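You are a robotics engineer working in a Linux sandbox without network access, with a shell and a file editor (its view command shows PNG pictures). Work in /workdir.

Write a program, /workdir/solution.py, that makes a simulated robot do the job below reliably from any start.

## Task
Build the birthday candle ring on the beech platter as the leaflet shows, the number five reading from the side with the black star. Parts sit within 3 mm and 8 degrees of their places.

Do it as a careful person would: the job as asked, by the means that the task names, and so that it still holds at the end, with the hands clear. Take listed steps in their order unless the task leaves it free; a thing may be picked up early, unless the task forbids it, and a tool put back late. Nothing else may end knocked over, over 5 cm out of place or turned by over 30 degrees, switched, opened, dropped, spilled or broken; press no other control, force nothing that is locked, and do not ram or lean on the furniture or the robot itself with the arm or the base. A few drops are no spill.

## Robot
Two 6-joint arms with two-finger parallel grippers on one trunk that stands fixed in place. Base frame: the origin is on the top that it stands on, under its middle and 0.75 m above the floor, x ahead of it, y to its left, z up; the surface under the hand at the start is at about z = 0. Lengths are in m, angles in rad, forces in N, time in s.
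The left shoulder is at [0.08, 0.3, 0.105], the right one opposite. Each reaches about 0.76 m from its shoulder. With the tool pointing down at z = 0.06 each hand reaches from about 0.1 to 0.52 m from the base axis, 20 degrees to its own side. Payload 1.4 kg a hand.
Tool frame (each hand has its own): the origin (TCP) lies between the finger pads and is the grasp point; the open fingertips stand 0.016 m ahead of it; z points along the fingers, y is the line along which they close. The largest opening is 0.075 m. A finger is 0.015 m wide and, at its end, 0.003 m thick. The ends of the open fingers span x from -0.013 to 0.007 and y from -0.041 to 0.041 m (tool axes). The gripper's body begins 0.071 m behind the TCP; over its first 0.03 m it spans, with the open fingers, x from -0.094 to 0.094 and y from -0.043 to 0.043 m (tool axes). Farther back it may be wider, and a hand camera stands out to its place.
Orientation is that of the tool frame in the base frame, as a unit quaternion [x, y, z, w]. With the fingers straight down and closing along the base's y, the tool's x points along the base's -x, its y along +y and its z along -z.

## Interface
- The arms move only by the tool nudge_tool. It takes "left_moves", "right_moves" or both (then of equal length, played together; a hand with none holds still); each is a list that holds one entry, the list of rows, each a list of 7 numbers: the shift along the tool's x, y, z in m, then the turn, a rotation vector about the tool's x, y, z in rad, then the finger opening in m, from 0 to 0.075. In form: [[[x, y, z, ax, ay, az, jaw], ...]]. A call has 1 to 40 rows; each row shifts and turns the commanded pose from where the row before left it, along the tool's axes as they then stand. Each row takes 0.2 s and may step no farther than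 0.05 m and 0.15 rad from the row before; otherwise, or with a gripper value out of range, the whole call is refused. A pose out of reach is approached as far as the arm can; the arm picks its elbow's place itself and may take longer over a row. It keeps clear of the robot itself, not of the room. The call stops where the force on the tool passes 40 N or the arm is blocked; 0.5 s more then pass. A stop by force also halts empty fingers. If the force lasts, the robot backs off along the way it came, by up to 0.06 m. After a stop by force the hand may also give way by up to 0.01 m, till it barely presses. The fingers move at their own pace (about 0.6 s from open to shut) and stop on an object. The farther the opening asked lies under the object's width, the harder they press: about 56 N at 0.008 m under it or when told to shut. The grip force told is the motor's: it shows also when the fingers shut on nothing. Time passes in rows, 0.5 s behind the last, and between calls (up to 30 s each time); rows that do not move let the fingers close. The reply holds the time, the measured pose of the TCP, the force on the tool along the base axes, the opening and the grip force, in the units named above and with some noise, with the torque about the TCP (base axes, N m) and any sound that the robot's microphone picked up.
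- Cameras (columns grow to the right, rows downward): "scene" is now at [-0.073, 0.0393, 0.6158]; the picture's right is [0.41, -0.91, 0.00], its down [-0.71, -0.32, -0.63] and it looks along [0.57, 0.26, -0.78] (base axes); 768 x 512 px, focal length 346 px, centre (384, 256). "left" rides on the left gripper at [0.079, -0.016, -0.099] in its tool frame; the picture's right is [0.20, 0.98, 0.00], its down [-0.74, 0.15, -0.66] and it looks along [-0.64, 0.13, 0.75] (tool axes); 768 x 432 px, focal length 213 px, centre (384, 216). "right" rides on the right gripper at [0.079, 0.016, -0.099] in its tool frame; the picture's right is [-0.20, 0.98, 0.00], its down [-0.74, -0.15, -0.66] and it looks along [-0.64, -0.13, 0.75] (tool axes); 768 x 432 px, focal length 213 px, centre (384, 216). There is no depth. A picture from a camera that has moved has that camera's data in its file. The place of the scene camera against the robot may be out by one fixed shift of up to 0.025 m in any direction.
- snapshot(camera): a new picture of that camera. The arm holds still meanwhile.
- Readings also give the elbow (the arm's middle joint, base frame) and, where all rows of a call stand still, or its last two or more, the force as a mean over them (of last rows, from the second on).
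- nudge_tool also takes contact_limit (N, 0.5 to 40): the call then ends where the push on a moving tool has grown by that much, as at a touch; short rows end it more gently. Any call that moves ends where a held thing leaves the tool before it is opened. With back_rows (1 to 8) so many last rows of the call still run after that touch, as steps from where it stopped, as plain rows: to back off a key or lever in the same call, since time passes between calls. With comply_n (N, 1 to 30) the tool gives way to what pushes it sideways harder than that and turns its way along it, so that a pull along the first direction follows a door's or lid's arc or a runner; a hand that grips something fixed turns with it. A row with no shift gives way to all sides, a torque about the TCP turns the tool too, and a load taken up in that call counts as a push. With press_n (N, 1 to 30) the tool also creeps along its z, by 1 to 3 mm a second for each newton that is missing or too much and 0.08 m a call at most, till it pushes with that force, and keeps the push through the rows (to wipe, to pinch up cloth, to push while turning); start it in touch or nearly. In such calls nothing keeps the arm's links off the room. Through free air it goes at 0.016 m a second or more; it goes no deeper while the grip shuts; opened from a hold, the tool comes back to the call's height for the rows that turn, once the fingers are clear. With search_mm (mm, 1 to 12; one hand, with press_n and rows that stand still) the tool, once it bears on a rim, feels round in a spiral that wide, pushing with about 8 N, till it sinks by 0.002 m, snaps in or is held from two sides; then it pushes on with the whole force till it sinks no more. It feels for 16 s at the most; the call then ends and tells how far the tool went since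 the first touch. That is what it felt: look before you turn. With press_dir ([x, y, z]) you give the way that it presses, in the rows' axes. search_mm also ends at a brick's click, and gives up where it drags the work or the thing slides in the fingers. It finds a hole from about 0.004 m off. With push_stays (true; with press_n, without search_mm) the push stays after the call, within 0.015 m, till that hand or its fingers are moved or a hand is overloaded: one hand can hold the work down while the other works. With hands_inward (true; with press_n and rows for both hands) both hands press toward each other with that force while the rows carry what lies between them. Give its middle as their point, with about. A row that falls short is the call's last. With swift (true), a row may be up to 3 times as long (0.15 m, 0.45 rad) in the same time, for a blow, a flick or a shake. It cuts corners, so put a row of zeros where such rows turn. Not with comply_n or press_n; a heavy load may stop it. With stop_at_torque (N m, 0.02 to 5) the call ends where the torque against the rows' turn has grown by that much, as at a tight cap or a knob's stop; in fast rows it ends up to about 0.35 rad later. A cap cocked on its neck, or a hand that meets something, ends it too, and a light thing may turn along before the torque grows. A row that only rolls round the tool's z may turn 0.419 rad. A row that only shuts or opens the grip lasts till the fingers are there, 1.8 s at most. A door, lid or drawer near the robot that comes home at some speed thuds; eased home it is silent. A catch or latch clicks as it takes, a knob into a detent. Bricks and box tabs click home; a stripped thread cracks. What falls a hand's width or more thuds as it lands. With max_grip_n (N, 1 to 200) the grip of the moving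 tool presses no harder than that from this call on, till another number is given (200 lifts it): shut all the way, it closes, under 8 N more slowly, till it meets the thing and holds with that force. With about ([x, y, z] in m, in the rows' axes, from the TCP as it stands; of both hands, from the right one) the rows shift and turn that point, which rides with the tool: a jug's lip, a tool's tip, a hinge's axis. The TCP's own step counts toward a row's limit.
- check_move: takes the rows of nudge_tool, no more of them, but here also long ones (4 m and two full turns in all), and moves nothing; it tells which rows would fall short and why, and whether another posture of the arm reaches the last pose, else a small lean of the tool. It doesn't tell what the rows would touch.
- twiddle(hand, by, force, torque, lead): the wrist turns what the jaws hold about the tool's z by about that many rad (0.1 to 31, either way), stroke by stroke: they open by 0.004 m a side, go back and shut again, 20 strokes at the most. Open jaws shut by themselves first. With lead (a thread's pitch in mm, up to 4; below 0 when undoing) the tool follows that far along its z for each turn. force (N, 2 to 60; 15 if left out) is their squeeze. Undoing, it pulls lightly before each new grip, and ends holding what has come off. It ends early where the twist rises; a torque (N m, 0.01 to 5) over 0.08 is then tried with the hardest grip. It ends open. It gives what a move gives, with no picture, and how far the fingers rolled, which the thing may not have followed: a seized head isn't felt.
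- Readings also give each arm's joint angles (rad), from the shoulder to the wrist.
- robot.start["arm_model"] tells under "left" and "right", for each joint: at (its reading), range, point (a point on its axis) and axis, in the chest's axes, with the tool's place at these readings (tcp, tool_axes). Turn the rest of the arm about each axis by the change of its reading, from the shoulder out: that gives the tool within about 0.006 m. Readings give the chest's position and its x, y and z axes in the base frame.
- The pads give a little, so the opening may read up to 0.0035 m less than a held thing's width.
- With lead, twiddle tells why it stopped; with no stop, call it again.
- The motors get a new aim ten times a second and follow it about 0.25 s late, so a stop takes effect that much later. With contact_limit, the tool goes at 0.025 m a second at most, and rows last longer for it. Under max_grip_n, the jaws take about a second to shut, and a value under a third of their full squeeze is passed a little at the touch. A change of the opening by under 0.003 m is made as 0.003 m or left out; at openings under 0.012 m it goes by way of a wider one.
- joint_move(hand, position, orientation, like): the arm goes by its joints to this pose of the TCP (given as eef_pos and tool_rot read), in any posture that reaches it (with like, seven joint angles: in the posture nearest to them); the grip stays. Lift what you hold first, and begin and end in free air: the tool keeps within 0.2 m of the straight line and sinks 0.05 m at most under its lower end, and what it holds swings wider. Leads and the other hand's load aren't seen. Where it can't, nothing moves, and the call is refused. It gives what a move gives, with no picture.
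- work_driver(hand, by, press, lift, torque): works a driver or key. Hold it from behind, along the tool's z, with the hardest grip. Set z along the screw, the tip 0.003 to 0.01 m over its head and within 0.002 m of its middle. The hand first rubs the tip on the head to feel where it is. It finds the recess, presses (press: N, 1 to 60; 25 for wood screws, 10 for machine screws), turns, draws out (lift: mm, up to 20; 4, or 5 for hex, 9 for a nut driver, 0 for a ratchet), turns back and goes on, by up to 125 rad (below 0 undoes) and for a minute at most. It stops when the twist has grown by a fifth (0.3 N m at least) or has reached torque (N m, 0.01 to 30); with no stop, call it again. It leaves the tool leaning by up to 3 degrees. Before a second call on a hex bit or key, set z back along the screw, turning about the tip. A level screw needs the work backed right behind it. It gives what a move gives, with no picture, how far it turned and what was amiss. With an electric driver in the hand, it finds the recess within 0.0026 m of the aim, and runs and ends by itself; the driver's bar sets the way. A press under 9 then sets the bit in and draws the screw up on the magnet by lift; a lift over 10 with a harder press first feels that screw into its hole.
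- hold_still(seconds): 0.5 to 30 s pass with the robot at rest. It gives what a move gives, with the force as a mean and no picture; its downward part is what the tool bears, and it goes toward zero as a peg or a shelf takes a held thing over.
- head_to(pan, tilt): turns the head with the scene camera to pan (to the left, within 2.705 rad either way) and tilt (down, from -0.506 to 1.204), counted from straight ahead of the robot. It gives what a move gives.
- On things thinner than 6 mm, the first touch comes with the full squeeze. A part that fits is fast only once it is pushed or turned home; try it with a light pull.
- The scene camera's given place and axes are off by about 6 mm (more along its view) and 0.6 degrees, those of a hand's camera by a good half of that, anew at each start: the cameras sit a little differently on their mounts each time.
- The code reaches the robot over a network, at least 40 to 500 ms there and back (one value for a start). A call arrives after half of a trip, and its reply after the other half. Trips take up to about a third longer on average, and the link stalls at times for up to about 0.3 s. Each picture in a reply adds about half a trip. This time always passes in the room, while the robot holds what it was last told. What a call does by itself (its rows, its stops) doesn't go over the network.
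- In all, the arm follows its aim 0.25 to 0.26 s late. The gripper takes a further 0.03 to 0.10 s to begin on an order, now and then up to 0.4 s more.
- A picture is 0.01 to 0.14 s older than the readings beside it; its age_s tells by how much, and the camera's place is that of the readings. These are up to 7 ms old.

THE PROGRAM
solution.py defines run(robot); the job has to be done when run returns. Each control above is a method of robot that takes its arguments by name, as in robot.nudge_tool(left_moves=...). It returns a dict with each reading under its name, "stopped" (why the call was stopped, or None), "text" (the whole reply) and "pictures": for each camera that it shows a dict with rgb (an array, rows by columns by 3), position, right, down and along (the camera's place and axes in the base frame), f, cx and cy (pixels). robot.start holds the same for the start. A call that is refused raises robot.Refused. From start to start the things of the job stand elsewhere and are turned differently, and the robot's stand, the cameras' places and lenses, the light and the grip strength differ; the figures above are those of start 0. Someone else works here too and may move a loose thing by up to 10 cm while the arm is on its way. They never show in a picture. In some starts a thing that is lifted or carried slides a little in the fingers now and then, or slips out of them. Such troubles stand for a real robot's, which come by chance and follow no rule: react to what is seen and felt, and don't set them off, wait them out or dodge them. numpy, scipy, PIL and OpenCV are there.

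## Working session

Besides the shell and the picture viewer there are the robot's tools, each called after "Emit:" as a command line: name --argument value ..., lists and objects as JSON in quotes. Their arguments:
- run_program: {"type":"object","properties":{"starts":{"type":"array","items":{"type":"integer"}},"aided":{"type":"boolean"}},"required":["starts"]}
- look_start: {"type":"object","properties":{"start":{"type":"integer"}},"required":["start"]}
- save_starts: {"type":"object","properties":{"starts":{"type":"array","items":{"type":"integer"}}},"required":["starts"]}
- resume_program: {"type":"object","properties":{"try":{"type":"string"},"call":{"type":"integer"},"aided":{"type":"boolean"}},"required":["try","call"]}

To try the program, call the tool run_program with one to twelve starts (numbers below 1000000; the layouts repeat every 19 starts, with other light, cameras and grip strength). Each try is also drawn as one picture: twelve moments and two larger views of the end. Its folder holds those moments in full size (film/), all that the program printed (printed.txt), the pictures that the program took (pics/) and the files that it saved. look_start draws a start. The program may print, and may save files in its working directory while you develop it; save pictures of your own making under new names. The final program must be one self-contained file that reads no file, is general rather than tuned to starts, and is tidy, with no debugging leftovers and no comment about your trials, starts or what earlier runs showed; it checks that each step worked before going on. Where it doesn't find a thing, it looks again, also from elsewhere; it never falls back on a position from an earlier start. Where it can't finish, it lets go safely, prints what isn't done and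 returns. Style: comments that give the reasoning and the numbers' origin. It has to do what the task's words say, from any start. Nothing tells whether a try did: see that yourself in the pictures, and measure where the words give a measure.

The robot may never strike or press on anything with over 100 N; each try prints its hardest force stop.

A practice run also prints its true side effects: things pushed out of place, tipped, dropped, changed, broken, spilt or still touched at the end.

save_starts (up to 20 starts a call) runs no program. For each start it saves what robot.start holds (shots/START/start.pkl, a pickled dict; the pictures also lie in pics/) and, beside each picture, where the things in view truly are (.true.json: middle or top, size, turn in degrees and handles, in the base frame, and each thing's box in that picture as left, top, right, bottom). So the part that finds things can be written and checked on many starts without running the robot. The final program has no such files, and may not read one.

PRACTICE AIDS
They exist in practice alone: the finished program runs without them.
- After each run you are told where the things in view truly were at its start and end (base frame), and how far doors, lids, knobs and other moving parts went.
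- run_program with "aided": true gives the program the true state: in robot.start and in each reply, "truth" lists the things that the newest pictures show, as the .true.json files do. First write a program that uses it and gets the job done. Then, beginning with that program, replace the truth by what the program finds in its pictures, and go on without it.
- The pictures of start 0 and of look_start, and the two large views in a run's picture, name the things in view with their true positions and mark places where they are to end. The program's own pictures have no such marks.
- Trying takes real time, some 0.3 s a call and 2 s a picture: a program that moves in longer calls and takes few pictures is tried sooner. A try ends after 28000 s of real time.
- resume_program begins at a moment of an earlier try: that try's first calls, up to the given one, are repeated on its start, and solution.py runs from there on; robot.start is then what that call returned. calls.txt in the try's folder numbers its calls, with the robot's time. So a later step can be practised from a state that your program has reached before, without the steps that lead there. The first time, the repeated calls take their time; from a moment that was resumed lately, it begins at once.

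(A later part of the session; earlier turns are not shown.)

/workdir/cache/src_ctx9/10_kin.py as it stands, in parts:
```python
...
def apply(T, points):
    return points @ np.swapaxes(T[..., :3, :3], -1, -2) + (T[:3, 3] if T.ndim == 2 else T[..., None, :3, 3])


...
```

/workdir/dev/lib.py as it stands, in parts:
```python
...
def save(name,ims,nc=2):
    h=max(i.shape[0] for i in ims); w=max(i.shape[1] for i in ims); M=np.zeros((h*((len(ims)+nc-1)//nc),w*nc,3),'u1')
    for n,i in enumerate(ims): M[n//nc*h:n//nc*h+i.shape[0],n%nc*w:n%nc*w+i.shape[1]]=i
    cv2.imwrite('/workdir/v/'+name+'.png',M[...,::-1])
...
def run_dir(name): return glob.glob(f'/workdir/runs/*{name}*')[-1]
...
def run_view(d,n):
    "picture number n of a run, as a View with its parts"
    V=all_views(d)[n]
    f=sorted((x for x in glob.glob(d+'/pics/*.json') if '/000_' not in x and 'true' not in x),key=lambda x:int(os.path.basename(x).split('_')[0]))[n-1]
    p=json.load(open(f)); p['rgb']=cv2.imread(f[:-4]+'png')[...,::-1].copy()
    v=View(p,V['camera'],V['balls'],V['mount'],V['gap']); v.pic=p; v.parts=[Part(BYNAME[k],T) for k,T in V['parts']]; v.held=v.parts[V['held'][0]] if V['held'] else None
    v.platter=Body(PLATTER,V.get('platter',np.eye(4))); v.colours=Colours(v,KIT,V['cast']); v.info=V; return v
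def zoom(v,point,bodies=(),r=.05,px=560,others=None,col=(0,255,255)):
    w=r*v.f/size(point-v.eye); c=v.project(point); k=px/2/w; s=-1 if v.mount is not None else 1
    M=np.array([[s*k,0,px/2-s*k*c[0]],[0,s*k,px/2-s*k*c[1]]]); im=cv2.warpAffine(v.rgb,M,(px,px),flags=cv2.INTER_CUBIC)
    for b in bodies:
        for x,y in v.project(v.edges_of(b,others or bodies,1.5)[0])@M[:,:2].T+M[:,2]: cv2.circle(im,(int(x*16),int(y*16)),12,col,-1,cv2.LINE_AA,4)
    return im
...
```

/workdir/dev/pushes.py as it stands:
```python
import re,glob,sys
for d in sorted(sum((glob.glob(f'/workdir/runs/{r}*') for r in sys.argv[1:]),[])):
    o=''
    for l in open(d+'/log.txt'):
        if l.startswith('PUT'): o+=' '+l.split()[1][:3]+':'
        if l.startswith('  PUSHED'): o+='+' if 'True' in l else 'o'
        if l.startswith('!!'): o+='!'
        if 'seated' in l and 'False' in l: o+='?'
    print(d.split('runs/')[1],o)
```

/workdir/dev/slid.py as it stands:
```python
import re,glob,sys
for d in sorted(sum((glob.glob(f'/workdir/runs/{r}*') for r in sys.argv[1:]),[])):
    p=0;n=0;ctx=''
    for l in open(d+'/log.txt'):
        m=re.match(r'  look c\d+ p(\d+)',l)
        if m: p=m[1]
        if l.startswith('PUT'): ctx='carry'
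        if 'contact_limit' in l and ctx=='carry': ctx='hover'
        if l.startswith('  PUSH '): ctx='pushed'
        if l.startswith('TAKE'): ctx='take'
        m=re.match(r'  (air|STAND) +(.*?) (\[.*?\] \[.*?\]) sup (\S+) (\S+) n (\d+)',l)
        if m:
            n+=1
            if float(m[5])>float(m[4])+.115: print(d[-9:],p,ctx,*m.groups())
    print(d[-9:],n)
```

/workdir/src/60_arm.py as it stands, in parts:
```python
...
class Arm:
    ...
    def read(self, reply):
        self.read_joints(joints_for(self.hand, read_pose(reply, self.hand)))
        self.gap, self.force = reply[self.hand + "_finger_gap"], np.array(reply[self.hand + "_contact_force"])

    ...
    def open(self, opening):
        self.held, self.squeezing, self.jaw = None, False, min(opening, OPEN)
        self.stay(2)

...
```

```bash
cd /workdir; cat src/45_finding.py; ls runs; ls runs/022_start114 | head -30
```

```text
# ======================================================================================
# Finding parts. Several pictures vote on where in space each paint is; the poses that fill
# those places best are then fitted by their edges, and the edges decide.
# ======================================================================================

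# Colours are taken as log(red/green) and log(green/blue), which light and shade leave alone. A camera's
# cast is taken out by the board, which lies at BOARD_COLOUR from grey. Paints: hue and its spread
# (degrees) and distance from grey, as measured in the hand cameras' pictures.
BOARD_COLOUR = np.array([0.17, 0.32])
PAINTS = {"red": (-4, 7, 1.2), "orange": (41, 5, 0.95), "brass": (71, 5, 0.86), "wax": (71.5, 3, 0.37),
          "yellow": (81, 4, 1.25), "green": (148, 9, 0.88), "teal": (177, 9, 0.85), "blue": (214, 9, 0.82),
          "purple": (297, 9, 0.78), "pink": (328, 8, 1.02)}
BOARD_POINTS = np.mgrid[-0.15:0.135:0.01, -0.33:0.335:0.01, 0.011:0.012].reshape(3, -1).T


class Colours:
    """How much each pixel of a located view looks like each paint, from 0 to 1."""

    def __init__(self, view, bodies, cast):
        logs = np.log(cv2.GaussianBlur(view.rgb.astype(np.float32), (0, 0), 0.7) + 8)
        chroma = logs[..., :2] - logs[..., 1:]
        board = view.project(BOARD_POINTS[view.shows(BOARD_POINTS, bodies)])
        self.cast = np.median(view.sample(chroma, board[None])[0], 0) - BOARD_COLOUR if len(board) > 150 else cast
        self.strength, self.hue = cv2.cartToPolar(*(chroma[..., k] - np.float32(self.cast[k]) for k in (0, 1)))

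    def __getitem__(self, paint):
        hue, spread, strength = PAINTS[paint]
        off = (wrap(self.hue - hue * DEG) / (spread * DEG)) ** 2 + ((self.strength / strength - 1) / 0.22) ** 2
        return np.minimum(1.5 * np.exp(-0.5 * off), 1)


def sharpness(view, points):
    """1 where a pixel covers 1.2 mm or less, falling off with the pixel's area."""
    return np.minimum(1.2 * MM * view.f / size(points - view.eye), 1) ** 2


def presence(part, view, bodies):
    """How much of the part is in sight (weighed by sharpness), and how much of that shows its paint."""
    points = apply(part.pose, part.kind.core)
    points = points[view.shows(points, [body for body in bodies if body is not part])]
    if not len(points):
        return 0.0, 0.0
    paint = view.sample(view.colours[part.kind.paint], view.project(points)[None]).mean()
    return len(points) / len(part.kind.core) * sharpness(view, part.middle), paint


def fit_part(part, views, bodies, trust, reaches, guess=None):
    sights = [(view, *view.edges_of(part, bodies)) for view in views]
    centre = pose(part.shape.middle)   # turning about the middle keeps shift and turn apart
    fit = Fit(sights, part.pose @ centre, (part.pose if guess is None else guess) @ centre, trust, reaches)
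    fit.pose, fit.askew = fit.pose @ inv(centre), False
    return fit


def height_map(points, bodies, margin):
    """The height of the top that lies under each point, at least `margin` inside that top's outline."""
    heights = np.zeros(len(points))
    for body in bodies:
        for prism in body.shape.prisms:
            inside = prism.outline_distance(apply(inv(body.pose), points)) < -margin
            heights = np.maximum(heights, inside * (body.pose[2, 3] + prism.box[1, 2]))
    return heights


def floors_among(bodies):
    return [body for body in bodies if not isinstance(body, Part) or body.kind in QUARTERS and body.place]


LYING_FLAT = trust_of((2, 2, 0.2), (0.2, 0.2, 4))
SEATED = trust_of((0.7, 0.7, 0.2), (0.7, 0.7, 4))   # a part has some play in its hole


def drops(kind, T, bodies):
    """How far a part would sink straight down: past edges that it hardly overlaps, or only as far as these.
    A stem finds its hole from some millimetres off."""
    for seat in kind.seats:
        if tilt_of(T) < 10 * DEG and size((T - seat)[:2, 3]) < 4 * MM and T[2, 3] < seat[2, 3] + 7 * MM:
            return [T[2, 3] - seat[2, 3]]
    skin = apply(T, kind.skin)
    return list({(skin[:, 2] - height_map(skin, floors_among(bodies), margin)).min() for margin in (2 * MM, -0.5 * MM)})


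def at_rest(part, bodies):
    """The poses near the part's in which it rests flat on whatever is under it."""
    kind = part.kind
    T, rest = max(((T, rest) for T in part.pose @ kind.spins for rest in kind.rests), key=lambda p: p[0][2, :3] @ p[1][2, :3])
    R = T[:3, :3] @ rest[:3, :3].T
    T = level(*part.middle[:2], 0, np.arctan2(R[1, 0] - R[0, 1], R[0, 0] + R[1, 1])) @ rest
    T = shifted(T, (part.middle[2] - apply(T, kind.shape.middle)[2]) * UP)
    return [shifted(T, -drop * UP) for drop in drops(kind, T, bodies)]


def either_end(kind, T):
    """A cup, and a candle that lies, look much the same end over end: T, and for these also T with the
    thick part where it was and the thin end on the other side."""
    if kind is CUP or kind is CANDLE and tilt_of(T) > 45 * DEG:
        thick = kind.shape.prisms[0]
        return [T, T @ pose((thick.low[2] + thick.high[2]) * UP, ON_HEAD)]
    return [T]


def refit(part, views, bodies, reaches):
    """Fits a loose part near its present pose. It is taken to rest flat, unless it fits clearly better
    askew and then touches the ground."""
    kind, others = part.kind, [body for body in bodies if body is not part]
    part.pose = fit_part(part, views, bodies, trust_of((5, 5, 2), (3, 3, 10)), reaches).pose
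    askew = fit_part(part, views, bodies, trust_of((3, 3, 2), (4, 4, 5)), FINE)
    fit = askew
    for _ in range(2):   # the first round may shift it over a hole or an edge
        fit = max((fit_part(Part(kind, T), views, others, LYING_FLAT, FINE[1:]) for T in at_rest(Part(kind, fit.pose), bodies)),
                  key=lambda fit: fit.support)
    if askew.support > fit.support + 0.07 and abs(tilt_of(askew.pose) - tilt_of(fit.pose)) > 2.5 * DEG \
            and np.abs(drops(kind, askew.pose, bodies)).min() < 4 * MM:
        fit = askew
    part.pose, fit.askew = kind.alike(fit.pose, part.pose), fit is askew
    return fit


def is_free(kind, poses, bodies):
    """Which of the poses don't run into another part."""
    points = apply(poses, kind.core[::4])
    free = np.ones(len(poses), bool)
    for body in bodies:
        if isinstance(body, Part):
            near = size(points[:, 0] - body.middle) < body.shape.radius + 2 * kind.shape.radius
            inside = body.distance(points[near].reshape(-1, 3), 0.005).reshape(-1, points.shape[1]) < 0
            free[near] &= inside.mean(1) < 0.12
    return free


class Votes:
    """The share of the pictures that show each paint at each voxel over and around the board."""

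    STEP, CORNER = 0.005, np.array([-0.32, -0.43, 0.0025])
    VOXELS = (np.stack(np.mgrid[:106, :172, :20], -1) * STEP + CORNER).astype(np.float32)

    def __init__(self, paints):
        self.views, self.seen = [], np.zeros(self.VOXELS.shape[:3], np.float32)
        self.sums = {paint: self.seen.copy() for paint in paints}

    def add(self, view):
        height, width = view.rgb.shape[:2]
        rays = view.rays(np.stack(np.meshgrid(np.arange(2, width, 4), np.arange(2, height, 4)), -1).reshape(-1, 2))
        ground = view.eye + rays * (view.eye[2] - 0.03) / np.maximum(-rays[:, 2:], 0.05)
        free = cv2.resize(view.shows(ground).reshape(height // 4, -1).astype(np.float32), (width, height))
        voxels = self.VOXELS.reshape(len(self.VOXELS), -1, 3)
        pixels = view.project(voxels).astype(np.float32)
        weights = (view.sample(free, pixels) * sharpness(view, voxels)).reshape(self.seen.shape)
        self.seen += weights
        for paint, total in self.sums.items():
            total += weights * view.sample(view.colours[paint], pixels).reshape(self.seen.shape)
        self.views.append(view)

    def share(self, paint, points):
        index = np.clip(((points - self.CORNER) / self.STEP + 0.5).astype(int), 0, np.array(self.seen.shape) - 1)
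        index = tuple(np.moveaxis(index, -1, 0))
        return self.sums[paint][index] / (self.seen[index] + 0.05)

    def guesses(self, kind, rests, spots):
        """Poses at the spots, in every turn of the rests, with the share of their volume that has the kind's paint."""
        poses = []
        for rest in rests:
            yaws = np.arange(0, 360 / (kind.turns if abs(rest[2, 2]) > 0.99 else 1), 15) * DEG
            turned = (pose(spots[:, None], turn(2, yaws)) @ rest).reshape(-1, 4, 4)
            poses.append(turned[self.share(kind.paint, apply(turned, kind.core[::8])).mean(1) > 0.25])
        poses = np.concatenate(poses)
        return poses[np.argsort(-self.share(kind.paint, apply(poses, kind.core)).mean(1))]

    def find(self, kind, count, bodies, seats):
        """Up to `count` parts of the kind that aren't among the bodies yet. The seats (pose, least support)
        are tried first, as wax and brass stand out little from wood."""
        found = []
        for seat, least_support in seats:
            others = bodies + found
            views = self.best_views(Part(kind, seat), others)
            fits = [fit_part(Part(kind, T), views, others, SEATED, (3,) + FINE) for T in either_end(kind, seat)]
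            if fits[0].support > fits[-1].support - 0.03:
                found += self.accepted(kind, fits[:1], others, least_support)
        marked = (self.sums[kind.paint] > 0.5 * (self.seen + 0.05)).any(2).astype(np.uint8)
        spots = self.VOXELS[cv2.dilate(marked, np.ones((3, 3), np.uint8)) > 0, 0] * (1, 1, 0)
        spots = np.unique(np.vstack([spots + height_map(spots, floors_among(bodies), margin)[:, None] * UP
                                     for margin in (-0.004, 0.004)]), axis=0)
        poses = self.guesses(kind, kind.rests, spots) if len(found) < count else []
        for _ in range(count + 6):
            if len(found) < count and len(poses):
                poses = poses[is_free(kind, poses, bodies + found)]
            if len(found) >= count or not len(poses):
                break
            middles = apply(poses, kind.shape.middle[None])[:, 0]
            here = size(middles - middles[0]) < 0.8 * kind.shape.radius
            fits = self.fits(kind, poses[here], bodies + found)
            if kind not in QUARTERS and 0.25 < max(fit.support for fit in fits) < 0.6:   # it may lean on something
                near = spots[size((spots - middles[0])[:, :2]) < kind.shape.radius]
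                fits += self.fits(kind, self.guesses(kind, kind.leanings, near), bodies + found)
            found += self.accepted(kind, fits, bodies + found, 0.45)
            poses = poses[~here]
        return found[:count]

    def best_views(self, part, bodies):
        return sorted(self.views, key=lambda view: -presence(part, view, bodies)[0])[:4]

    def fits(self, kind, poses, bodies):
        """Edge fits from the first poses of several attitudes."""
        fits, views = [], len(poses) and self.best_views(Part(kind, poses[0]), bodies)
        while len(poses) and len(fits) < 10 and not (fits and fits[-1].support > 0.75 and kind is not CUP):
            fits.append(refit(Part(kind, poses[0]), views, bodies, (6, 5, 4, 3, 2.5)))
            alike = np.einsum("nij,sij->ns", poses[:, :3, :3], (poses[0] @ kind.spins)[:, :3, :3]).max(1)
            poses = poses[alike < 1 + 2 * np.cos((10 if len(fits) < 3 else 35) * DEG)]
        for fit in sorted(fits, key=lambda fit: -fit.support)[:2]:
            fits += [refit(Part(kind, T), views, bodies, (4, 3, 2.5)) for T in either_end(kind, fit.pose)[1:]]
        return fits

    def accepted(self, kind, fits, bodies, least_support):
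        """The part of the best fit, in a list, if edges and paint both bear it out."""
        fit = max(fits, key=lambda fit: (fit.support - 0.08 * fit.askew) * fit.count ** 0.3)
        part = Part(kind, fit.pose)
        sight, paint = np.array([presence(part, view, bodies) for view in self.best_views(part, bodies)]).T
        part.fit, part.paint = fit, sight @ paint / max(sight.sum(), 1e-6)
        painted = sight @ paint / (sight.sum() + 0.1)   # wax takes on its neighbours' colours, so edges may make up for it
        sure = fit.support > least_support + 0.08 * fit.askew and painted > (0.35 if fit.support < 0.68 else 0.1)
        return [part] if sure and is_free(kind, part.pose[None], bodies)[0] else []


# The leaflet leans back by 30 degrees. Its origin is the middle of its foot; u runs to the right, v up the sheet (mm).
LEANING = pose(rotation=turn(1, 30 * DEG))
LEAFLET = Shape([Prism(box(-210, 210, 0, 308), -60, 0, frame=UPRIGHT)], spacing=0.02)
PICTURES = [(u, v) for u in (-135, 0, 135) for v in (50, 135, 223)]
# The dish is shallow, and its rim overhangs.
DISH_RADIUS, DISH_TOP = 225, 62
DISH = Shape([Prism(circle(DISH_RADIUS), 40, DISH_TOP + 2), Prism(circle(DISH_RADIUS - 25), 0, 40)], spacing=0.05)


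def find_pattern(views, inner, outer, best, counts):
    """The pose on the table, within `counts` steps of 8 mm, 8 mm and 3 degrees about `best`, at which the
    inner points fall on colour and the outer ones on white or grey; None if they nowhere do."""
    cues = [cv2.GaussianBlur(np.minimum(view.colours.strength, 0.3), (0, 0), 1) / 0.3 for view in views]
    for step, counts in ((8 * MM, counts), (1.5 * MM, np.minimum(counts, 6))):
        grid = np.stack(np.meshgrid(*(np.arange(-n, n + 1) for n in counts)), -1).reshape(-1, 3) * step
        poses, middles, total, seen = best @ pose(grid * (1, 1, 0), turn(2, grid[:, 2] / 0.16)), apply(best, inner), 0, 1
        for view, cue in zip(views, cues):
            weights = view.shows(middles) * sharpness(view, middles)
            inside, outside = (view.sample(cue, view.project(apply(poses, ring))) for ring in (inner, outer))
            total, seen = total + (inside - outside) @ weights, seen + weights.sum()
        best = poses[total.argmax()]
    return best if total.max() > 0.33 * seen else None


def find_leaflet(views):
    """The leaflet behind the board, by its nine coloured pictures on white paper."""
    rings = [np.vstack([circle(1)[::4] * radius + middle for middle in PICTURES]) for radius in (28, 41)]
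    points = [apply(LEANING @ UPRIGHT, np.insert(ring, 2, 0, axis=1) * MM) for ring in rings]
    T = find_pattern(views, *points, level(0.2, -0.05), (8, 18, 5))
    return None if T is None else Body(LEAFLET, T @ LEANING)


def find_dish(views):
    """The wooden dish beyond the board's right end, by its rim."""
    rings = [np.insert(circle(1) * (DISH_RADIUS + aside), 2, DISH_TOP, axis=1) * MM for aside in (-6, 6)]
    T = find_pattern(views, *rings, level(0.08, -0.6), (20, 12, 0))
    return None if T is None else Body(DISH, T)
002_start1
003_start7
004_start7
005_start2
005_start9
006_start7
007_start12
007_start2
008_start19
008_start20
009_start21
009_start22
009_start23
009_start24
009_start25
009_start26
009_start27
009_start28
009_start29
010_start30
010_start31
010_start32
010_start33
010_start34
010_start35
010_start36
010_start37
011_start40
012_start42
012_start47
012_start50
013_start57
013_start58
013_start59
013_start60
013_start64
013_start68
014_start76
014_start78
014_start79
014_start82
014_start83
014_start87
015_start76
016_start78
017_start78
018_start100
018_start96
019_start101
019_start102
019_start95
019_start98
020_start95
021_start101
022_start102
022_start114
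022_start121
022_start95
calls.txt
film
film.png
log.txt
pics
printed.txt
solution.py
views.pkl
```

```bash
cd /workdir; python3 dev/pushes.py 018 019 022; awk '/^TAKE candle/{f=1} f' runs/022_start114/log.txt | grep -v '^   c' | cut -c1-170 | head -70
```

```text
018_start100  red:+ yel:+ blu:+ gre:+ fiv:+ cup:+ cup:+ cup:+ cup:+ cup:! top:+ cup:+ flo:+ tre:+ hea:+ can:o+ can:+! can:+ can:+ can:+!
018_start96  red:+! yel:+ blu:+ gre:+ fiv:+ cup:o+ cup:+ cup:+ cup:+ cup:+ flo:+ tre:+ hea:+ can:+ can:o+ can:+! can:+ can:+!
019_start101  red:+ yel:+ blu:+! gre:+ fiv:+ cup:+ cup:+ cup:+ cup:o+ top:+ cup:+ flo:+ tre:+ hea:+ can:o+ can:+ can:o+ can:+ can:+!
019_start102  red:+ yel:+ blu:+ gre:+ fiv:+ cup:+!!! cup:+ top:+ cup:+!!!!!!!!!!!!!
019_start95  red:+! yel:+ blu:+ gre:+ top:+ top:o fiv:+ cup:+ cup:+ cup:+!!!!!!!!!!!!
019_start98  red:+ yel:+ blu:+ gre:+ fiv:+ cup:+ cup:+! cup:+ top:+ cup:oo! top:+ cup:+ top:+ cup:+ flo:+ tre:+ hea:+ can:o+ can:o+ can:o+ can:o+ can:+!
022_start102  red:+ yel:+ blu:+ gre:+ fiv:+ cup:+ cup:+ top:+ cup:+ top:o! top:+ top:+ top:! top:+ cup:+ top:! top:o cup:+ flo:+ tre:+ hea:+ can:+ can:o+ can:+ can:+ can:+!
022_start114  red:+ yel:+ blu:+ gre:+ top:+ top:o fiv:+ cup:+ cup:+ cup:o+ cup:+!! top:+! cup:+ flo:+ tre:+ hea:+ can:o+ can:ooo+?! can:o+ can:o+ can:+!!!!!!
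022_start121  red:! red:+ yel:+! blu:+ gre:ooo+ fiv:+ cup:+ cup:+ top:! top:+ cup:ooooooo+?! top:+! cup:+ top:o!!! top:+ top:o top:+ cup:+ top:o cup:+ flo:+ tre:+ hea:+ can:+ can:ooo+ can:+ can:+ can:+!
022_start95  red:+ yel:+ blu:+ gre:+ top:! fiv:oooo! top:+ fiv:+ cup:+ cup:+ cup:+ cup:+! top:+! cup:+ flo:+ tre:+ hea:+ can:o+ can:o+ can:ooo+ can:o+ can:+!
TAKE candle [ -65.8 -184.1   48.6] -> candle in the cup at 22.5 degrees left cost 0.8 tooltilt 15 spot [-3.  0.  3.] grip [ 0.  0. 38.] cpu 182
  look c629 p127 sup0.76 n1188 blur1.15 trim [-0.5 -0.1  0.6] [ 0.1 -0.  -0.2] cpu0.4 
  easure candle [ 0.  -0.4 -0.1] [-0.1  0.   0.1] sup 0.68 0.67 0.70 0.69 0.68 0.68 0.68 0.69 n 55 at [ -65.8 -184.4   11. ] tilt 0.0
  look c634 p128 sup0.66 n1020 blur1.15 trim [-0.3  0.4  0.3] [ 0.1  0.  -0.2] cpu0.3 
  STAND   candle [-0.4 -0.2  0. ] [-0.   0.4  0. ] sup 0.76 0.58 n 7 at [ -66.2 -184.6   11. ] tilt 0.4
PUT candle in the cup at 22.5 degrees [76.4 31.3 49.2] rim 63.2
  look c638 p129 sup0.74 n1635 blur1.17 trim [ 0.9  0.9 -0. ] [-0.  -0.   0.1] cpu0.5 
  air   candle [ 1.4 -0.8  0.6] [-1.2 -2.4  0. ] sup 0.56 0.88 n 40 at [76.7 31.8 75.3] tilt 2.6
  easure_carrier cup [-0.1  0.1  0. ] [-0.  -0.1  0. ] sup 0.75 0.75 0.92 n 94 at [76.4 31.3 37.2] tilt 0.0
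  look c646 p130 sup0.72 n1696 blur1.16 trim [ 0.9  0.6 -0.1] [ 0.  -0.   0.1] cpu0.4 
  air   candle [0.1 0.  0. ] [ 0.  -0.1 -0. ] sup 0.85 0.86 n 38 at [76.4 30.9 64.5] tilt 0.2
  easure_carrier cup [-0.1  0.1  0. ] [0. 0. 0.] sup 0.72 0.72 0.83 n 93 at [76.3 31.4 37.2] tilt 0.0
  PUSH off(tool x,y) 0.39 -0.41 h 15.3 rot [-0.2 -0.2 -0. ]
  RIM off(tool x,y) 0.10 -0.45 h 11.7 rot [-0.3 -0.5  0.1]
  look c649 p131 sup0.71 n1746 blur1.15 trim [0.8 0.2 1.5] [-0.1 -0.3  0.1] cpu0.5 
  easure_carrier cup [-0.2 -0.3  0. ] [-0.  0.  0.] sup 0.71 0.71 0.63 n 90 at [76.  31.1 37.2] tilt 0.0
  STAND   candle [ 0.7 -0.2  0. ] [-0.3 -0.2 -0. ] sup 0.89 0.40 n 35 at [75.3 30.9 63.2] tilt 1.1
  RIM learnt off(tool x,y) -0.58 -0.60 h 14.0 rot [-0.6 -0.9 -0.1]
  PUSHED False off(tool x,y) 1.29 -0.16 h 14.5 rot [-0.7 -1.1  0. ]
  look c655 p132 sup0.72 n1727 blur1.15 trim [0.5 0.  0.5] [-0.1 -0.1 -0. ] cpu0.4 
  air   candle [-0.2  0.  -0.1] [0.  0.1 0. ] sup 0.82 0.86 n 34 at [75.8 30.5 64.2] tilt 0.2
  easure_carrier cup [ 0.2 -0.   0. ] [ 0. -0. -0.] sup 0.71 0.71 0.82 n 94 at [76.3 31.1 37.2] tilt 0.0
  look c662 p133 sup0.72 n1724 blur1.15 trim [0.6 0.1 0.4] [-0.1 -0.1  0. ] cpu0.5 
  air   candle [-0.1  0.1 -0.1] [0.1 0.1 0. ] sup 0.88 0.83 n 37 at [77.  30.5 65.6] tilt 0.1
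  easure_carrier cup [0.  0.1 0. ] [-0.  0. -0.] sup 0.73 0.73 0.92 n 94 at [76.3 31.2 37.2] tilt 0.0
  look c669 p134 sup0.72 n1749 blur1.15 trim [ 0.7  0.4 -0.1] [-0.  -0.1  0. ] cpu0.5 
  air   candle [ 0.1 -0.   0. ] [-0. -0. -0.] sup 0.87 0.86 n 38 at [76.4 31.4 64.5] tilt 0.3
  easure_carrier cup [-0. -0.  0.] [ 0.  0. -0.] sup 0.72 0.72 0.88 n 87 at [76.3 31.2 37.2] tilt 0.0
  PUSH off(tool x,y) 0.01 0.22 h 15.4 rot [-0.1 -0.2 -0. ]
  PUSHED True off(tool x,y) -0.43 0.67 h 0.2 rot [ 0.  -0.4  0.1]
RELEASE held-home [-0.1  0.8  0.2] [ 0.  -0.4  0.1]
  look c676 p135 sup0.79 n1472 blur1.16 trim [0.6 0.7 0.4] [-0.  -0.2  0.1] cpu0.5 
  easure_carrier cup [-0.   0.2  0. ] [-0. -0.  0.] sup 0.77 0.77 0.89 n 76 at [76.3 31.4 37.2] tilt 0.0
  seated candle True sup 0.85 n 53 [-0.  -0.1  0. ] [-0.  0. -0.]
TAKE candle [ -66.  -140.1   48.6] -> candle in the cup at -22.5 degrees left cost 0.8 tooltilt 15 spot [-3.  0.  3.] grip [ 0.  0. 38.] cpu 197
  look c679 p136 sup0.73 n1567 blur1.15 trim [-0.5  0.1  0.2] [ 0.2  0.1 -0.1] cpu0.3 
  easure candle [-0.  -0.1 -0.1] [-0.2  0.  -0.4] sup 0.49 0.50 0.47 0.44 0.47 0.49 0.47 0.44 n 55 at [ -66.  -140.1   11. ] tilt 0.0
  look c684 p137 sup0.67 n1362 blur1.14 trim [0.4 0.6 0.2] [ 0.1  0.1 -0.1] cpu0.4 
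  STAND   candle [-0.   0.3 -0. ] [-0.   0.1 -0.2] sup 0.70 0.71 n 8 at [ -66.  -139.8   11. ] tilt 0.1
PUT candle in the cup at -22.5 degrees [ 75.4 -32.4  49.2] rim 63.2
  look c688 p138 sup0.78 n1849 blur1.16 trim [0.8 0.9 0.4] [0.1 0.  0.2] cpu0.6 
  air   candle [-0.2 -0.1 -0. ] [-0.1  0.2  0. ] sup 0.46 0.53 n 41 at [ 74.7 -30.3  78.4] tilt 0.7
  easure_carrier cup [ 0.1 -0.2  0. ] [-0. -0. -0.] sup 0.77 0.77 0.84 n 93 at [ 75.4 -32.7  37.2] tilt 0.0
  look c697 p139 sup0.77 n1879 blur1.16 trim [0.3 0.3 0.1] [0.1 0.  0. ] cpu0.6 
  air   candle [-0.4  2.8 -1. ] [ 6.6  1.5 -0. ] sup 0.50 0.73 n 41 at [ 74.8 -31.7  64.6] tilt 6.5
  easure_carrier cup [-0.  -0.1  0. ] [-0.  0. -0.] sup 0.75 0.75 0.85 n 84 at [ 75.4 -32.8  37.2] tilt 0.0
  look c704 p140 sup0.75 n1776 blur1.17 trim [0.6 0.2 0.4] [ 0. -0.  0.] cpu0.6 
  air   candle [-0.8  3.3  0.2] [-0.1  0.  -0. ] sup 0.40 0.63 n 46 at [ 74.6 -30.5  66. ] tilt 0.4
  easure_carrier cup [-0.  -0.1  0. ] [-0.  0. -0.] sup 0.75 0.75 0.81 n 93 at [ 75.4 -32.9  37.2] tilt 0.0
  look c711 p141 sup0.74 n1768 blur1.16 trim [ 0.7  0.6 -0.3] [ 0.1  0.  -0. ] cpu0.4 
  air   candle [0.1 0.  0. ] [ 0.  -0.1  0. ] sup 0.42 0.43 n 52 at [ 74.  -32.8  63.5] tilt 0.2
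  easure_carrier cup [ 0. -0.  0.] [ 0.  0. -0.] sup 0.74 0.74 0.80 n 84 at [ 75.4 -32.9  37.2] tilt 0.0
  PUSH off(tool x,y) -0.35 -1.41 h 14.2 rot [-0.1  0.2  0. ]
  RIM off(tool x,y) -0.63 -0.77 h 10.6 rot [-0.2 -0.3  0.3]
  look c714 p142 sup0.74 n1801 blur1.17 trim [0.8 0.4 1.3] [-0.  -0.2  0. ] cpu0.4 
  easure_carrier cup [ 0.1 -0.2  0. ] [ 0.  0. -0.] sup 0.74 0.74 0.80 n 90 at [ 75.5 -33.1  37.2] tilt 0.0
  STAND   candle [ 0.4 -1.   0. ] [-0.4 -0.1 -0. ] sup 0.37 0.40 n 53 at [ 74.4 -33.   63.3] tilt 1.1
  RIM learnt off(tool x,y) -0.38 -0.94 h 14.0 rot [-0.9 -0.6  0.2]
  PUSHED False off(tool x,y) -0.63 -0.34 h 14.1 rot [-0.8 -0.7  0.2]
  look c723 p143 sup0.75 n1784 blur1.17 trim [ 0.6  0.4 -0.1] [0. 0. 0.] cpu0.6 
  air   candle [ 0. -0.  0.] [-0. -0. -0.] sup 0.42 0.52 n 49 at [ 74.5 -32.4  63.9] tilt 0.3
  easure_carrier cup [0.1 0.1 0. ] [ 0. -0.  0.] sup 0.74 0.74 0.82 n 94 at [ 75.6 -33.   37.2] tilt 0.0
  look c728 p144 sup0.75 n1798 blur1.17 trim [ 0.  -0.3  0.1] [-0.  -0.  -0.1] cpu0.6 
  air   candle [-1.1  4.3  0. ] [10.7  2.7 -0. ] sup 0.30 0.52 n 49 at [ 73.9 -30.1  65.7] tilt 11.0
  easure_carrier cup [ 0. -0.  0.] [-0. -0.  0.] sup 0.75 0.75 0.84 n 93 at [ 75.6 -33.   37.2] tilt 0.0
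  look c735 p145 sup0.74 n1556 blur1.16 trim [0.5 0.2 0.3] [ 0.  -0.1  0. ] cpu0.6 
  air   candle [ 0.2 -1.3 -3. ] [-1.4 -0.2  0. ] sup 0.30 0.53 n 58 at [ 76.5 -35.   62.2] tilt 1.7
  easure_carrier cup [0.1 0.  0. ] [-0. -0. -0.] sup 0.74 0.74 0.80 n 97 at [ 75.7 -33.   37.2] tilt 0.0
  PUSH off(tool x,y) 2.16 0.32 h 13.0 rot [-1.6 -0.4 -0.3]
  PUSHED False off(tool x,y) 9.79 3.52 h -6.4 rot [-3.3 -1.5 -0.7]
```

```bash
cd /workdir; cat > dev/c1.py <<'E'
exec(open('/workdir/dev/lib.py').read())
d=run_dir('022_start114'); ims=[]
for n in (137,138,139,140,129,130):
    v=run_view(d,n); h=v.held
    ims.append(zoom(v,apply(h.pose,np.array([0,0,.04])),(),r=.062,px=600))
save('z',ims,3)
E
python3 dev/c1.py
```

```text
(no output)
```

View /workdir/v/z.png

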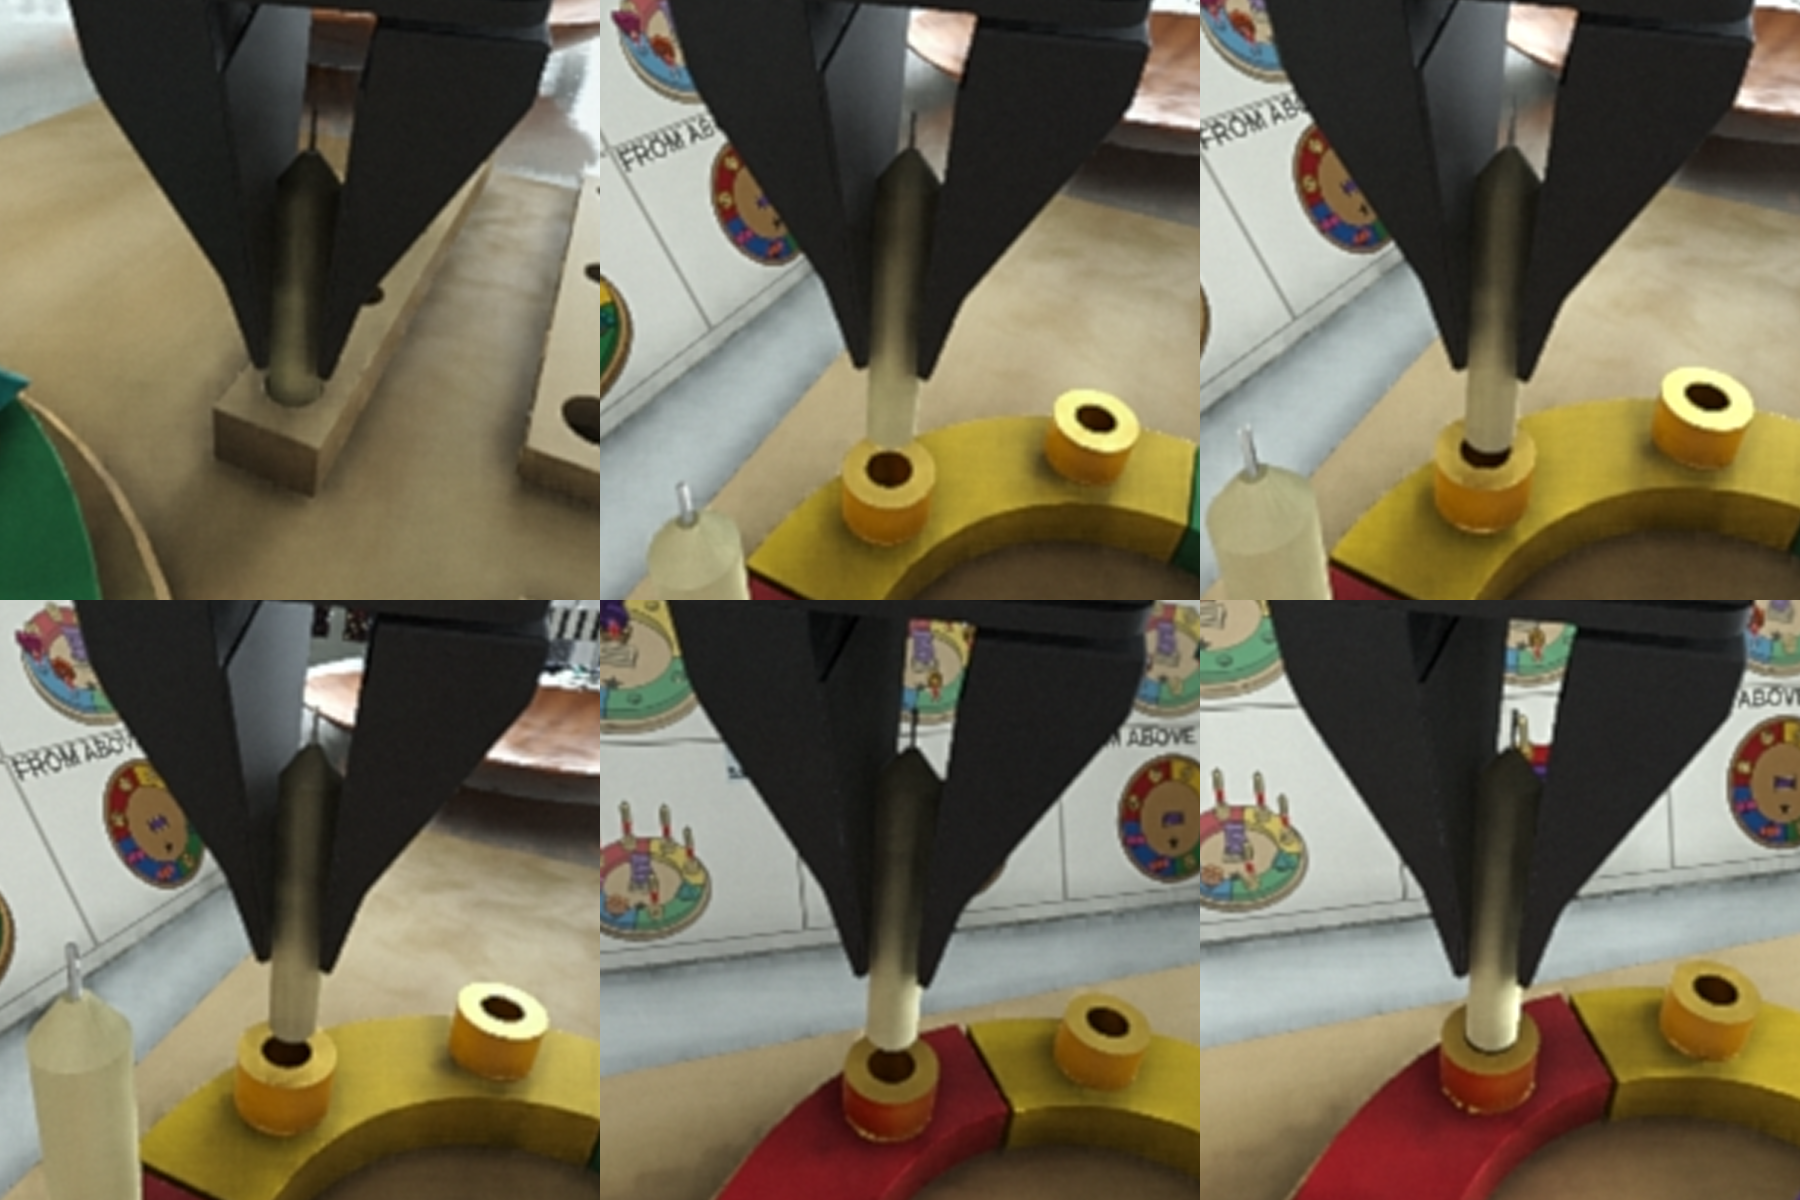

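```bash
cd /workdir; python3 dev/slid.py 018 019 022 014_start78 | sed 's/  */ /g' | cut -c1-130
```

```text
4_start78 19 carry air yellow quarter [0.2 0.1 1.2] [ 0.3 -0.4 -0. ] 0.44 0.70 392
4_start78 36 pushed air green quarter [-0.5 0.1 1.2] [-0.4 -0.4 -0.1] 0.52 0.67 397
4_start78 99 take STAND candle [-0.5 2.4 0. ] [ 1.3 0.4 -0.1] 0.53 0.73 11
4_start78 100 carry air candle [3.1 1.1 0.5] [ 0.6 -1.3 0. ] 0.50 0.83 45
4_start78 107 carry air candle [ 1.1 -0.3 0.4] [-0.7 -2.7 0. ] 0.58 0.89 40
4_start78 113 take STAND candle [ 0.4 -2.1 0.1] [-3.5 -0.8 -0.1] 0.66 0.79 8
4_start78 114 carry air candle [-1.9 0.6 1.7] [-0.7 -2.9 0. ] 0.64 0.90 39
4_start78 120 take STAND candle [ 1.9 -1.6 0. ] [-1.8 -2. -0.1] 0.62 0.85 9
4_start78 121 carry air candle [-2.4 0.1 1.7] [ 0. -0.5 0. ] 0.62 0.92 39
4_start78 127 carry air candle [0.3 0. 1.2] [-0.9 -3.4 0. ] 0.68 0.92 43
4_start78 85
_start100 100 take STAND candle [ 1.7 -2.5 0.1] [-3.5 -0.8 0.5] 0.67 0.86 9
_start100 101 carry air candle [-1.9 -0.5 -0.2] [-0.4 1.8 -0. ] 0.52 0.85 35
_start100 109 take STAND candle [ 4.6 -18.4 1.1] [-13.3 -3.6 -0.2] 0.59 0.74 7
_start100 110 carry air candle [ -0.4 -18.4 4.8] [-15.4 0.3 0.2] 0.21 0.88 22
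_start100 121 take STAND candle [-1.2 6.7 0.1] [3.1 1.3 0.4] 0.56 0.79 7
_start100 122 carry air candle [ 6.6 3.9 -0.9] [ 4.2 -7.2 0. ] 0.29 0.70 46
_start100 129 carry air candle [1.1 0.9 0.7] [ 2.5 -4.4 0. ] 0.54 0.89 43
_start100 137 carry air candle [0.6 0.5 1.1] [ 3.3 -3.4 0. ] 0.62 0.95 38
_start100 90
8_start96 33 carry air green quarter [-0.1 -0. 1.2] [-0.5 -0.5 0.1] 0.50 0.71 407
8_start96 68 carry air cup [-1.1 0.9 3.2] [-0.2 -0.3 0. ] 0.56 0.79 116
8_start96 101 carry air candle [1.3 0.6 0. ] [ 0.7 -2.1 0. ] 0.62 0.86 37
8_start96 106 carry air candle [ 2. 1.3 -0.8] [ 3.3 -5.7 0.1] 0.54 0.85 45
8_start96 118 carry air candle [1.1 2.2 0.2] [ 3.1 -1.7 0. ] 0.53 0.96 41
8_start96 137 carry air candle [0.3 1.2 0.6] [ 4. -1.2 -0. ] 0.62 0.99 43
8_start96 91
_start101 86 hover air cup [-0. 0. 0.] [-0. -0. -0.] 0.76 0.88 124
_start101 102 take STAND heart [-1.8 -3.4 0.1] [-4.8 0.3 0. ] 0.42 0.56 88
_start101 103 carry air heart [ 0.2 -6. 2.7] [-6.8 -0. 0.1] 0.52 0.75 112
_start101 111 carry air candle [ 1.6 1.6 -1.3] [ 1.6 -1.5 0. ] 0.48 0.66 41
_start101 119 carry air candle [ 1. -0.5 0.5] [-2.4 -4.2 -0. ] 0.54 0.86 41
_start101 127 carry air candle [ 1.1 2. -1. ] [-0.9 0.5 -0. ] 0.62 0.93 42
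_start101 136 carry air candle [-0.5 -0.3 1.9] [ 0. -0.7 0. ] 0.67 0.94 41
_start101 144 carry air candle [-0.4 -0.1 1.5] [ 0.1 -1. 0. ] 0.81 0.95 43
_start101 93
_start102 30 carry air blue quarter [-1.3 -1. 0.8] [-0.4 0.3 0. ] 0.62 0.80 389
_start102 50 carry air cup [-0.1 -0.1 0.3] [-2.5 0.7 -0. ] 0.58 0.84 107
_start102 68 hover air cup [ 0.2 -3.7 3.9] [-6.4 0. 0.1] 0.58 0.72 97
_start102 39
9_start95 14 carry air red quarter [-0.5 0.4 1.4] [-0.1 -0.1 -0.1] 0.58 0.73 381
9_start95 33 carry air blue quarter [-0. -0. 1.] [ 0.7 -0.7 -0. ] 0.63 0.80 383
9_start95 43
9_start98 73 pushed air cup [-5.1 0.2 3.9] [ 0. -1.4 0. ] 0.36 0.53 85
9_start98 75 pushed air cup [ 0. 0. -1.7] [-3.4 13. -0. ] 0.59 0.76 84
9_start98 78 carry air cup [ 1.5 1.6 -0.9] [-1. 1. -0.] 0.14 0.53 109
9_start98 95 carry air cup [ 0.9 -1.4 1.6] [-3.5 -2. -0. ] 0.69 0.83 118
9_start98 128 take STAND candle [ 1.8 -2.3 0. ] [-1.9 -0.7 0.3] 0.68 0.90 7
9_start98 129 carry air candle [-1.2 0. -0.5] [ 0. -0.2 0. ] 0.47 0.79 35
9_start98 138 carry air candle [ 1.7 2. -0.7] [ 3.6 -3.5 0. ] 0.56 0.95 42
9_start98 157 carry air candle [0.4 0. 1.3] [ 0.2 -1.1 0. ] 0.61 0.92 39
9_start98 109
_start102 61 carry air cup [ 0.1 -2.8 3.6] [-6.3 0. 0. ] 0.57 0.70 119
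_start102 74 carry air cup [-0.1 4.4 -8.6] [-16. 0.2 0.1] 0.16 0.35 141
_start102 113 carry air cup [-1.8 3.6 4.5] [9.8 2.6 1.7] 0.37 0.53 108
_start102 146 carry air candle [0.3 0. 1. ] [-0.1 1.3 -0. ] 0.63 0.92 43
_start102 153 carry air candle [ 1.8 -0.2 -0.4] [-0.6 -2.8 -0. ] 0.75 0.91 74
_start102 168 carry air candle [ 0.6 -0. 0.8] [ 0.7 -3.5 0. ] 0.71 0.90 45
_start102 174 carry air candle [0.7 0.2 1.3] [ 2.3 -4.7 0. ] 0.66 0.95 43
_start102 101
_start114 26 take STAND blue quarter [-0.1 -0.8 0. ] [ 3.3 0. -0.2] 0.12 0.39 386
_start114 27 carry air blue quarter [-0. 0.1 3.8] [ 2.5 -2.5 -0. ] 0.41 0.76 388
_start114 72 carry air cup [-0.4 -2.2 3.7] [-3.8 1.1 0. ] 0.54 0.73 110
_start114 108 carry air flower [-0. 2.5 0.5] [ 4. -0. -0.] 0.50 0.64 158
_start114 129 carry air candle [ 1.4 -0.8 0.6] [-1.2 -2.4 0. ] 0.56 0.88 40
_start114 139 hover air candle [-0.4 2.8 -1. ] [ 6.6 1.5 -0. ] 0.50 0.73 41
_start114 140 hover air candle [-0.8 3.3 0.2] [-0.1 0. -0. ] 0.40 0.63 46
_start114 144 pushed air candle [-1.1 4.3 0. ] [10.7 2.7 -0. ] 0.30 0.52 49
_start114 145 pushed air candle [ 0.2 -1.3 -3. ] [-1.4 -0.2 0. ] 0.30 0.53 58
_start114 146 pushed air candle [-7.2 7.9 4.9] [10.2 9.5 -0. ] 0.18 0.38 59
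_start114 148 pushed air candle [ 6.8 -1.6 -4.2] [0.4 0.6 0. ] 0.43 0.65 66
_start114 150 pushed air candle [ 9.9 -2.6 -6.4] [ 0.5 1.4 -0. ] 0.46 0.65 63
_start114 152 pushed air candle [ 6. -1.9 -3. ] [-2. -6.6 0. ] 0.31 0.52 47
_start114 153 pushed air candle [-7.3 2.2 2.7] [ 1.7 5.5 -0. ] 0.30 0.45 77
_start114 178 carry air candle [ 0.5 -1.4 -0.3] [-1.5 -0.4 0. ] 0.43 0.67 42
_start114 187 take STAND candle [ 1.7 -2.3 0.1] [-3.1 -1.1 0. ] 0.73 0.88 9
_start114 188 carry air candle [-1.6 0.7 0.4] [-0.2 -0.3 0. ] 0.51 0.89 38
_start114 120
_start121 13 carry air red quarter [-0.4 0. -4.8] [-4.3 -6.7 0.1] 0.12 0.29 324
_start121 39 take STAND blue quarter [-0.2 -1.5 -0.1] [-0.2 -0.1 -0.2] 0.57 0.77 401
_start121 76 carry air cup [-0.2 -0.5 -2.4] [ 6.3 -0. -0.1] 0.12 0.30 108
_start121 81 carry air cup [ 0.3 -0.1 1.6] [-0.3 26.6 0.2] 0.19 0.36 118
_start121 90 hover air cup [-0.3 -0.7 -4.6] [-4.1 2.3 0. ] 0.23 0.37 122
_start121 99 pushed air cup [ 0. 0. -0.] [-0. 0. 0.] 0.28 0.40 103
_start121 110 pushed air cup [-1.3 -2.4 -6. ] [-5.1 2.8 -0. ] 0.25 0.37 103
_start121 118 take STAND cup [-0.9 -0.2 -0. ] [0.1 0.2 0.3] 0.64 0.76 109
_start121 130 carry air cup [ 0.9 -1.1 0.8] [-1.4 -0.9 -0. ] 0.49 0.63 97
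_start121 137 carry air cup [-0.2 3.4 -8.3] [-15.4 0.1 0.3] 0.24 0.41 143
_start121 150 carry air cup [ 2.2 0.1 -1.5] [-0.1 4.7 -0.1] 0.63 0.78 99
_start121 174 hover air cup [0.7 1.5 3.9] [ 1. 0. -0.2] 0.35 0.48 120
_start121 204 carry air candle [ 1.2 -0.6 -0.4] [-0.6 -1.4 -0. ] 0.73 0.91 42
_start121 211 carry air candle [0.1 0.1 0. ] [ 0.1 -0.1 -0. ] 0.75 0.87 83
_start121 212 hover air candle [ 1.7 -0.7 -0.6] [-0.8 -1.6 0. ] 0.79 0.91 84
_start121 233 carry air candle [1.1 0.3 1.7] [ 1.3 -5.4 0. ] 0.60 0.95 42
_start121 241 carry air candle [ 0.1 -0.3 1.7] [-0.1 -0.3 -0. ] 0.64 0.91 40
_start121 155
2_start95 14 carry air red quarter [-0.3 0.4 2.7] [-1.2 -1.2 0.1] 0.42 0.74 373
2_start95 17 hover air red quarter [-0.4 0.1 0.1] [-0.8 -0.8 0.1] 0.41 0.54 382
2_start95 28 take STAND blue quarter [ 1.3 -0.4 0. ] [ 3.3 -0. -0.2] 0.19 0.42 390
2_start95 29 carry air blue quarter [0.1 0.1 3.5] [ 2.6 -2.6 -0. ] 0.43 0.78 373
2_start95 68 pushed STAND five [-29.2 0.3 3.9] [ 0.2 22.7 0.4] 0.59 0.92 47
2_start95 69 pushed air five [-11.6 0.1 0.6] [0.1 9.7 0. ] 0.19 0.65 232
2_start95 139 carry air candle [ 2.8 1.7 -0.9] [ 3.1 -5. -0. ] 0.32 0.68 40
2_start95 149 take STAND candle [ 1.3 -1.8 0. ] [-2.1 -0.5 0. ] 0.64 0.77 9
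2_start95 150 carry air candle [-1. 0.2 0.2] [-0. 0.1 0. ] 0.71 0.83 38
2_start95 156 take STAND candle [ 1.1 -0.6 0.1] [4.1 1.4 0.3] 0.26 0.86 7
2_start95 157 carry air candle [ 1. -0.3 1.2] [-1.3 -5.2 0. ] 0.50 0.82 39
2_start95 175 take STAND candle [ 1.2 -1.8 0. ] [1. 0.4 0.2] 0.44 0.64 13
2_start95 183 carry air candle [ 2.7 -2.5 2.6] [-3.5 -3.7 -0. ] 0.70 0.94 78
2_start95 120
```

```bash
cd /workdir; cat > dev/c1.py <<'E'
exec(open('/workdir/dev/lib.py').read())
ims=[]
for r,ns in (('022_start102',(73,74)),('022_start121',(75,76)),('022_start121',(80,81)),('022_start121',(136,137))):
  d=run_dir(r)
  for n in ns:
    v=run_view(d,n); h=v.held
    ims.append(zoom(v,h.middle,[h],r=.04,px=440))
save('z',ims,4)
E
python3 dev/c1.py; grep -n -E "p7[2-7] |^TAKE|^PUT|!!" runs/022_start121/log.txt | sed -n 12,40p | cut -c1-170
```

```text
233:TAKE green quarter [ 12.6 235.1  19.9] -> green quarter left cost 2.0 tooltilt 15 spot [ 0.   0.  11.5] grip [ 7.  0. 10.] cpu 60
246:PUT green quarter [-54.1 -53.5  29.2] rim 34.2
345:TAKE five [-132.   -94.6   50.2] -> five left cost 1.4 tooltilt 7 spot [-2.   0.   8.5] grip [ 0.  0. 54.] cpu 69
356:PUT five [ 0.1  0.1 29.2] rim 41.1
383:TAKE cup [-183.9  117.1   13.1] -> cup at 22.5 degrees left cost 0.7 tooltilt 0 spot [ 0.   0.  11.5] grip [ 0.   0.  19.5] cpu 77
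393:PUT cup at 22.5 degrees [77.1 31.9 37.1] rim 47.1
426:TAKE cup [-156.   237.1   24.2] -> cup at -22.5 degrees left cost 2.0 tooltilt 23 spot [ 1.   0.  13.5] grip [ 0.   0.  19.5] cpu 82
437:PUT cup at -22.5 degrees [ 76.5 -31.2  37.2] rim 47.2
454:  look c334 p72 sup0.82 n1696 blur0.98 trim [0.1 0.4 0.1] [ 0.   0.1 -0.1] cpu0.4 
465:  look c340 p73 sup0.81 n1740 blur0.97 trim [ 0.1  0.4 -0.6] [ 0.   0.2 -0.1] cpu0.4 
468:TAKE cup [172.3 -49.   12. ] -> top left cost 10.5 tooltilt 22 spot [ 0.   0.  11.5] grip [ 0.   0.  19.5] cpu 98
470:  look c343 p74 sup0.74 n592 blur0.99 trim [-0.4 -0.6  0.5] [-0.1 -0.  -0.2] cpu0.3 
476:  look c348 p75 sup0.61 n361 blur0.97 trim [-0.2  0.1 -0.2] [-0.1  0.1 -0.2] cpu0.2 
479:PUT top [ 80.  156.9  23. ] rim 23.0
481:  look c352 p76 sup0.71 n750 blur1.01 trim [ 0.3 -0.6 -0. ] [-0.  -0.1 -0.1] cpu0.3 
484:  look c355 p77 sup0.75 n714 blur1.01 trim [-0.1 -0.1 -0.2] [ 0.1  0.  -0. ] cpu0.2 
511:!! cup at 67.5 degrees: the hand met something
513:PUT top [ 66.9 170.   23. ] rim 23.0
557:TAKE cup [ 87.4 173.3  26.9] -> cup at 67.5 degrees left cost 3.6 tooltilt 49 spot [ 0.   0.  11.5] grip [ 0.   0.  19.5] cpu 106
567:PUT cup at 67.5 degrees [31.8 76.4 37.2] rim 47.2
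784:!! cup at 67.5 degrees: it isn't seen to stand as it should
796:TAKE cup [33.  78.3 60.2] -> top left cost 17.1 tooltilt 52 spot [ 0.   0.  11.5] grip [ 0.  0. 15.] cpu 143
807:PUT top [ 70.7 319.3  23. ] rim 23.0
830:TAKE cup [ 80.7 308.3  22.9] -> top left cost 9.3 tooltilt 0 spot [ 0.   0.  11.5] grip [ 0.   0.  19.5] cpu 162
843:!! cup at 67.5 degrees: the cup has slipped out
856:TAKE cup [ 82.1 307.7  23. ] -> cup at 67.5 degrees left cost 5.7 tooltilt 33 spot [ 1.   0.  13.5] grip [ 0.   0.  19.5] cpu 171
868:PUT cup at 67.5 degrees [31.6 75.7 37.2] rim 47.2
906:TAKE cup [-188.6  178.9   12. ] -> top right cost 12.0 tooltilt 15 spot [ 1.   0.  13.5] grip [ 0.  0. 15.] cpu 184
918:PUT top [-190.     3.1   12. ] rim 12.0
```

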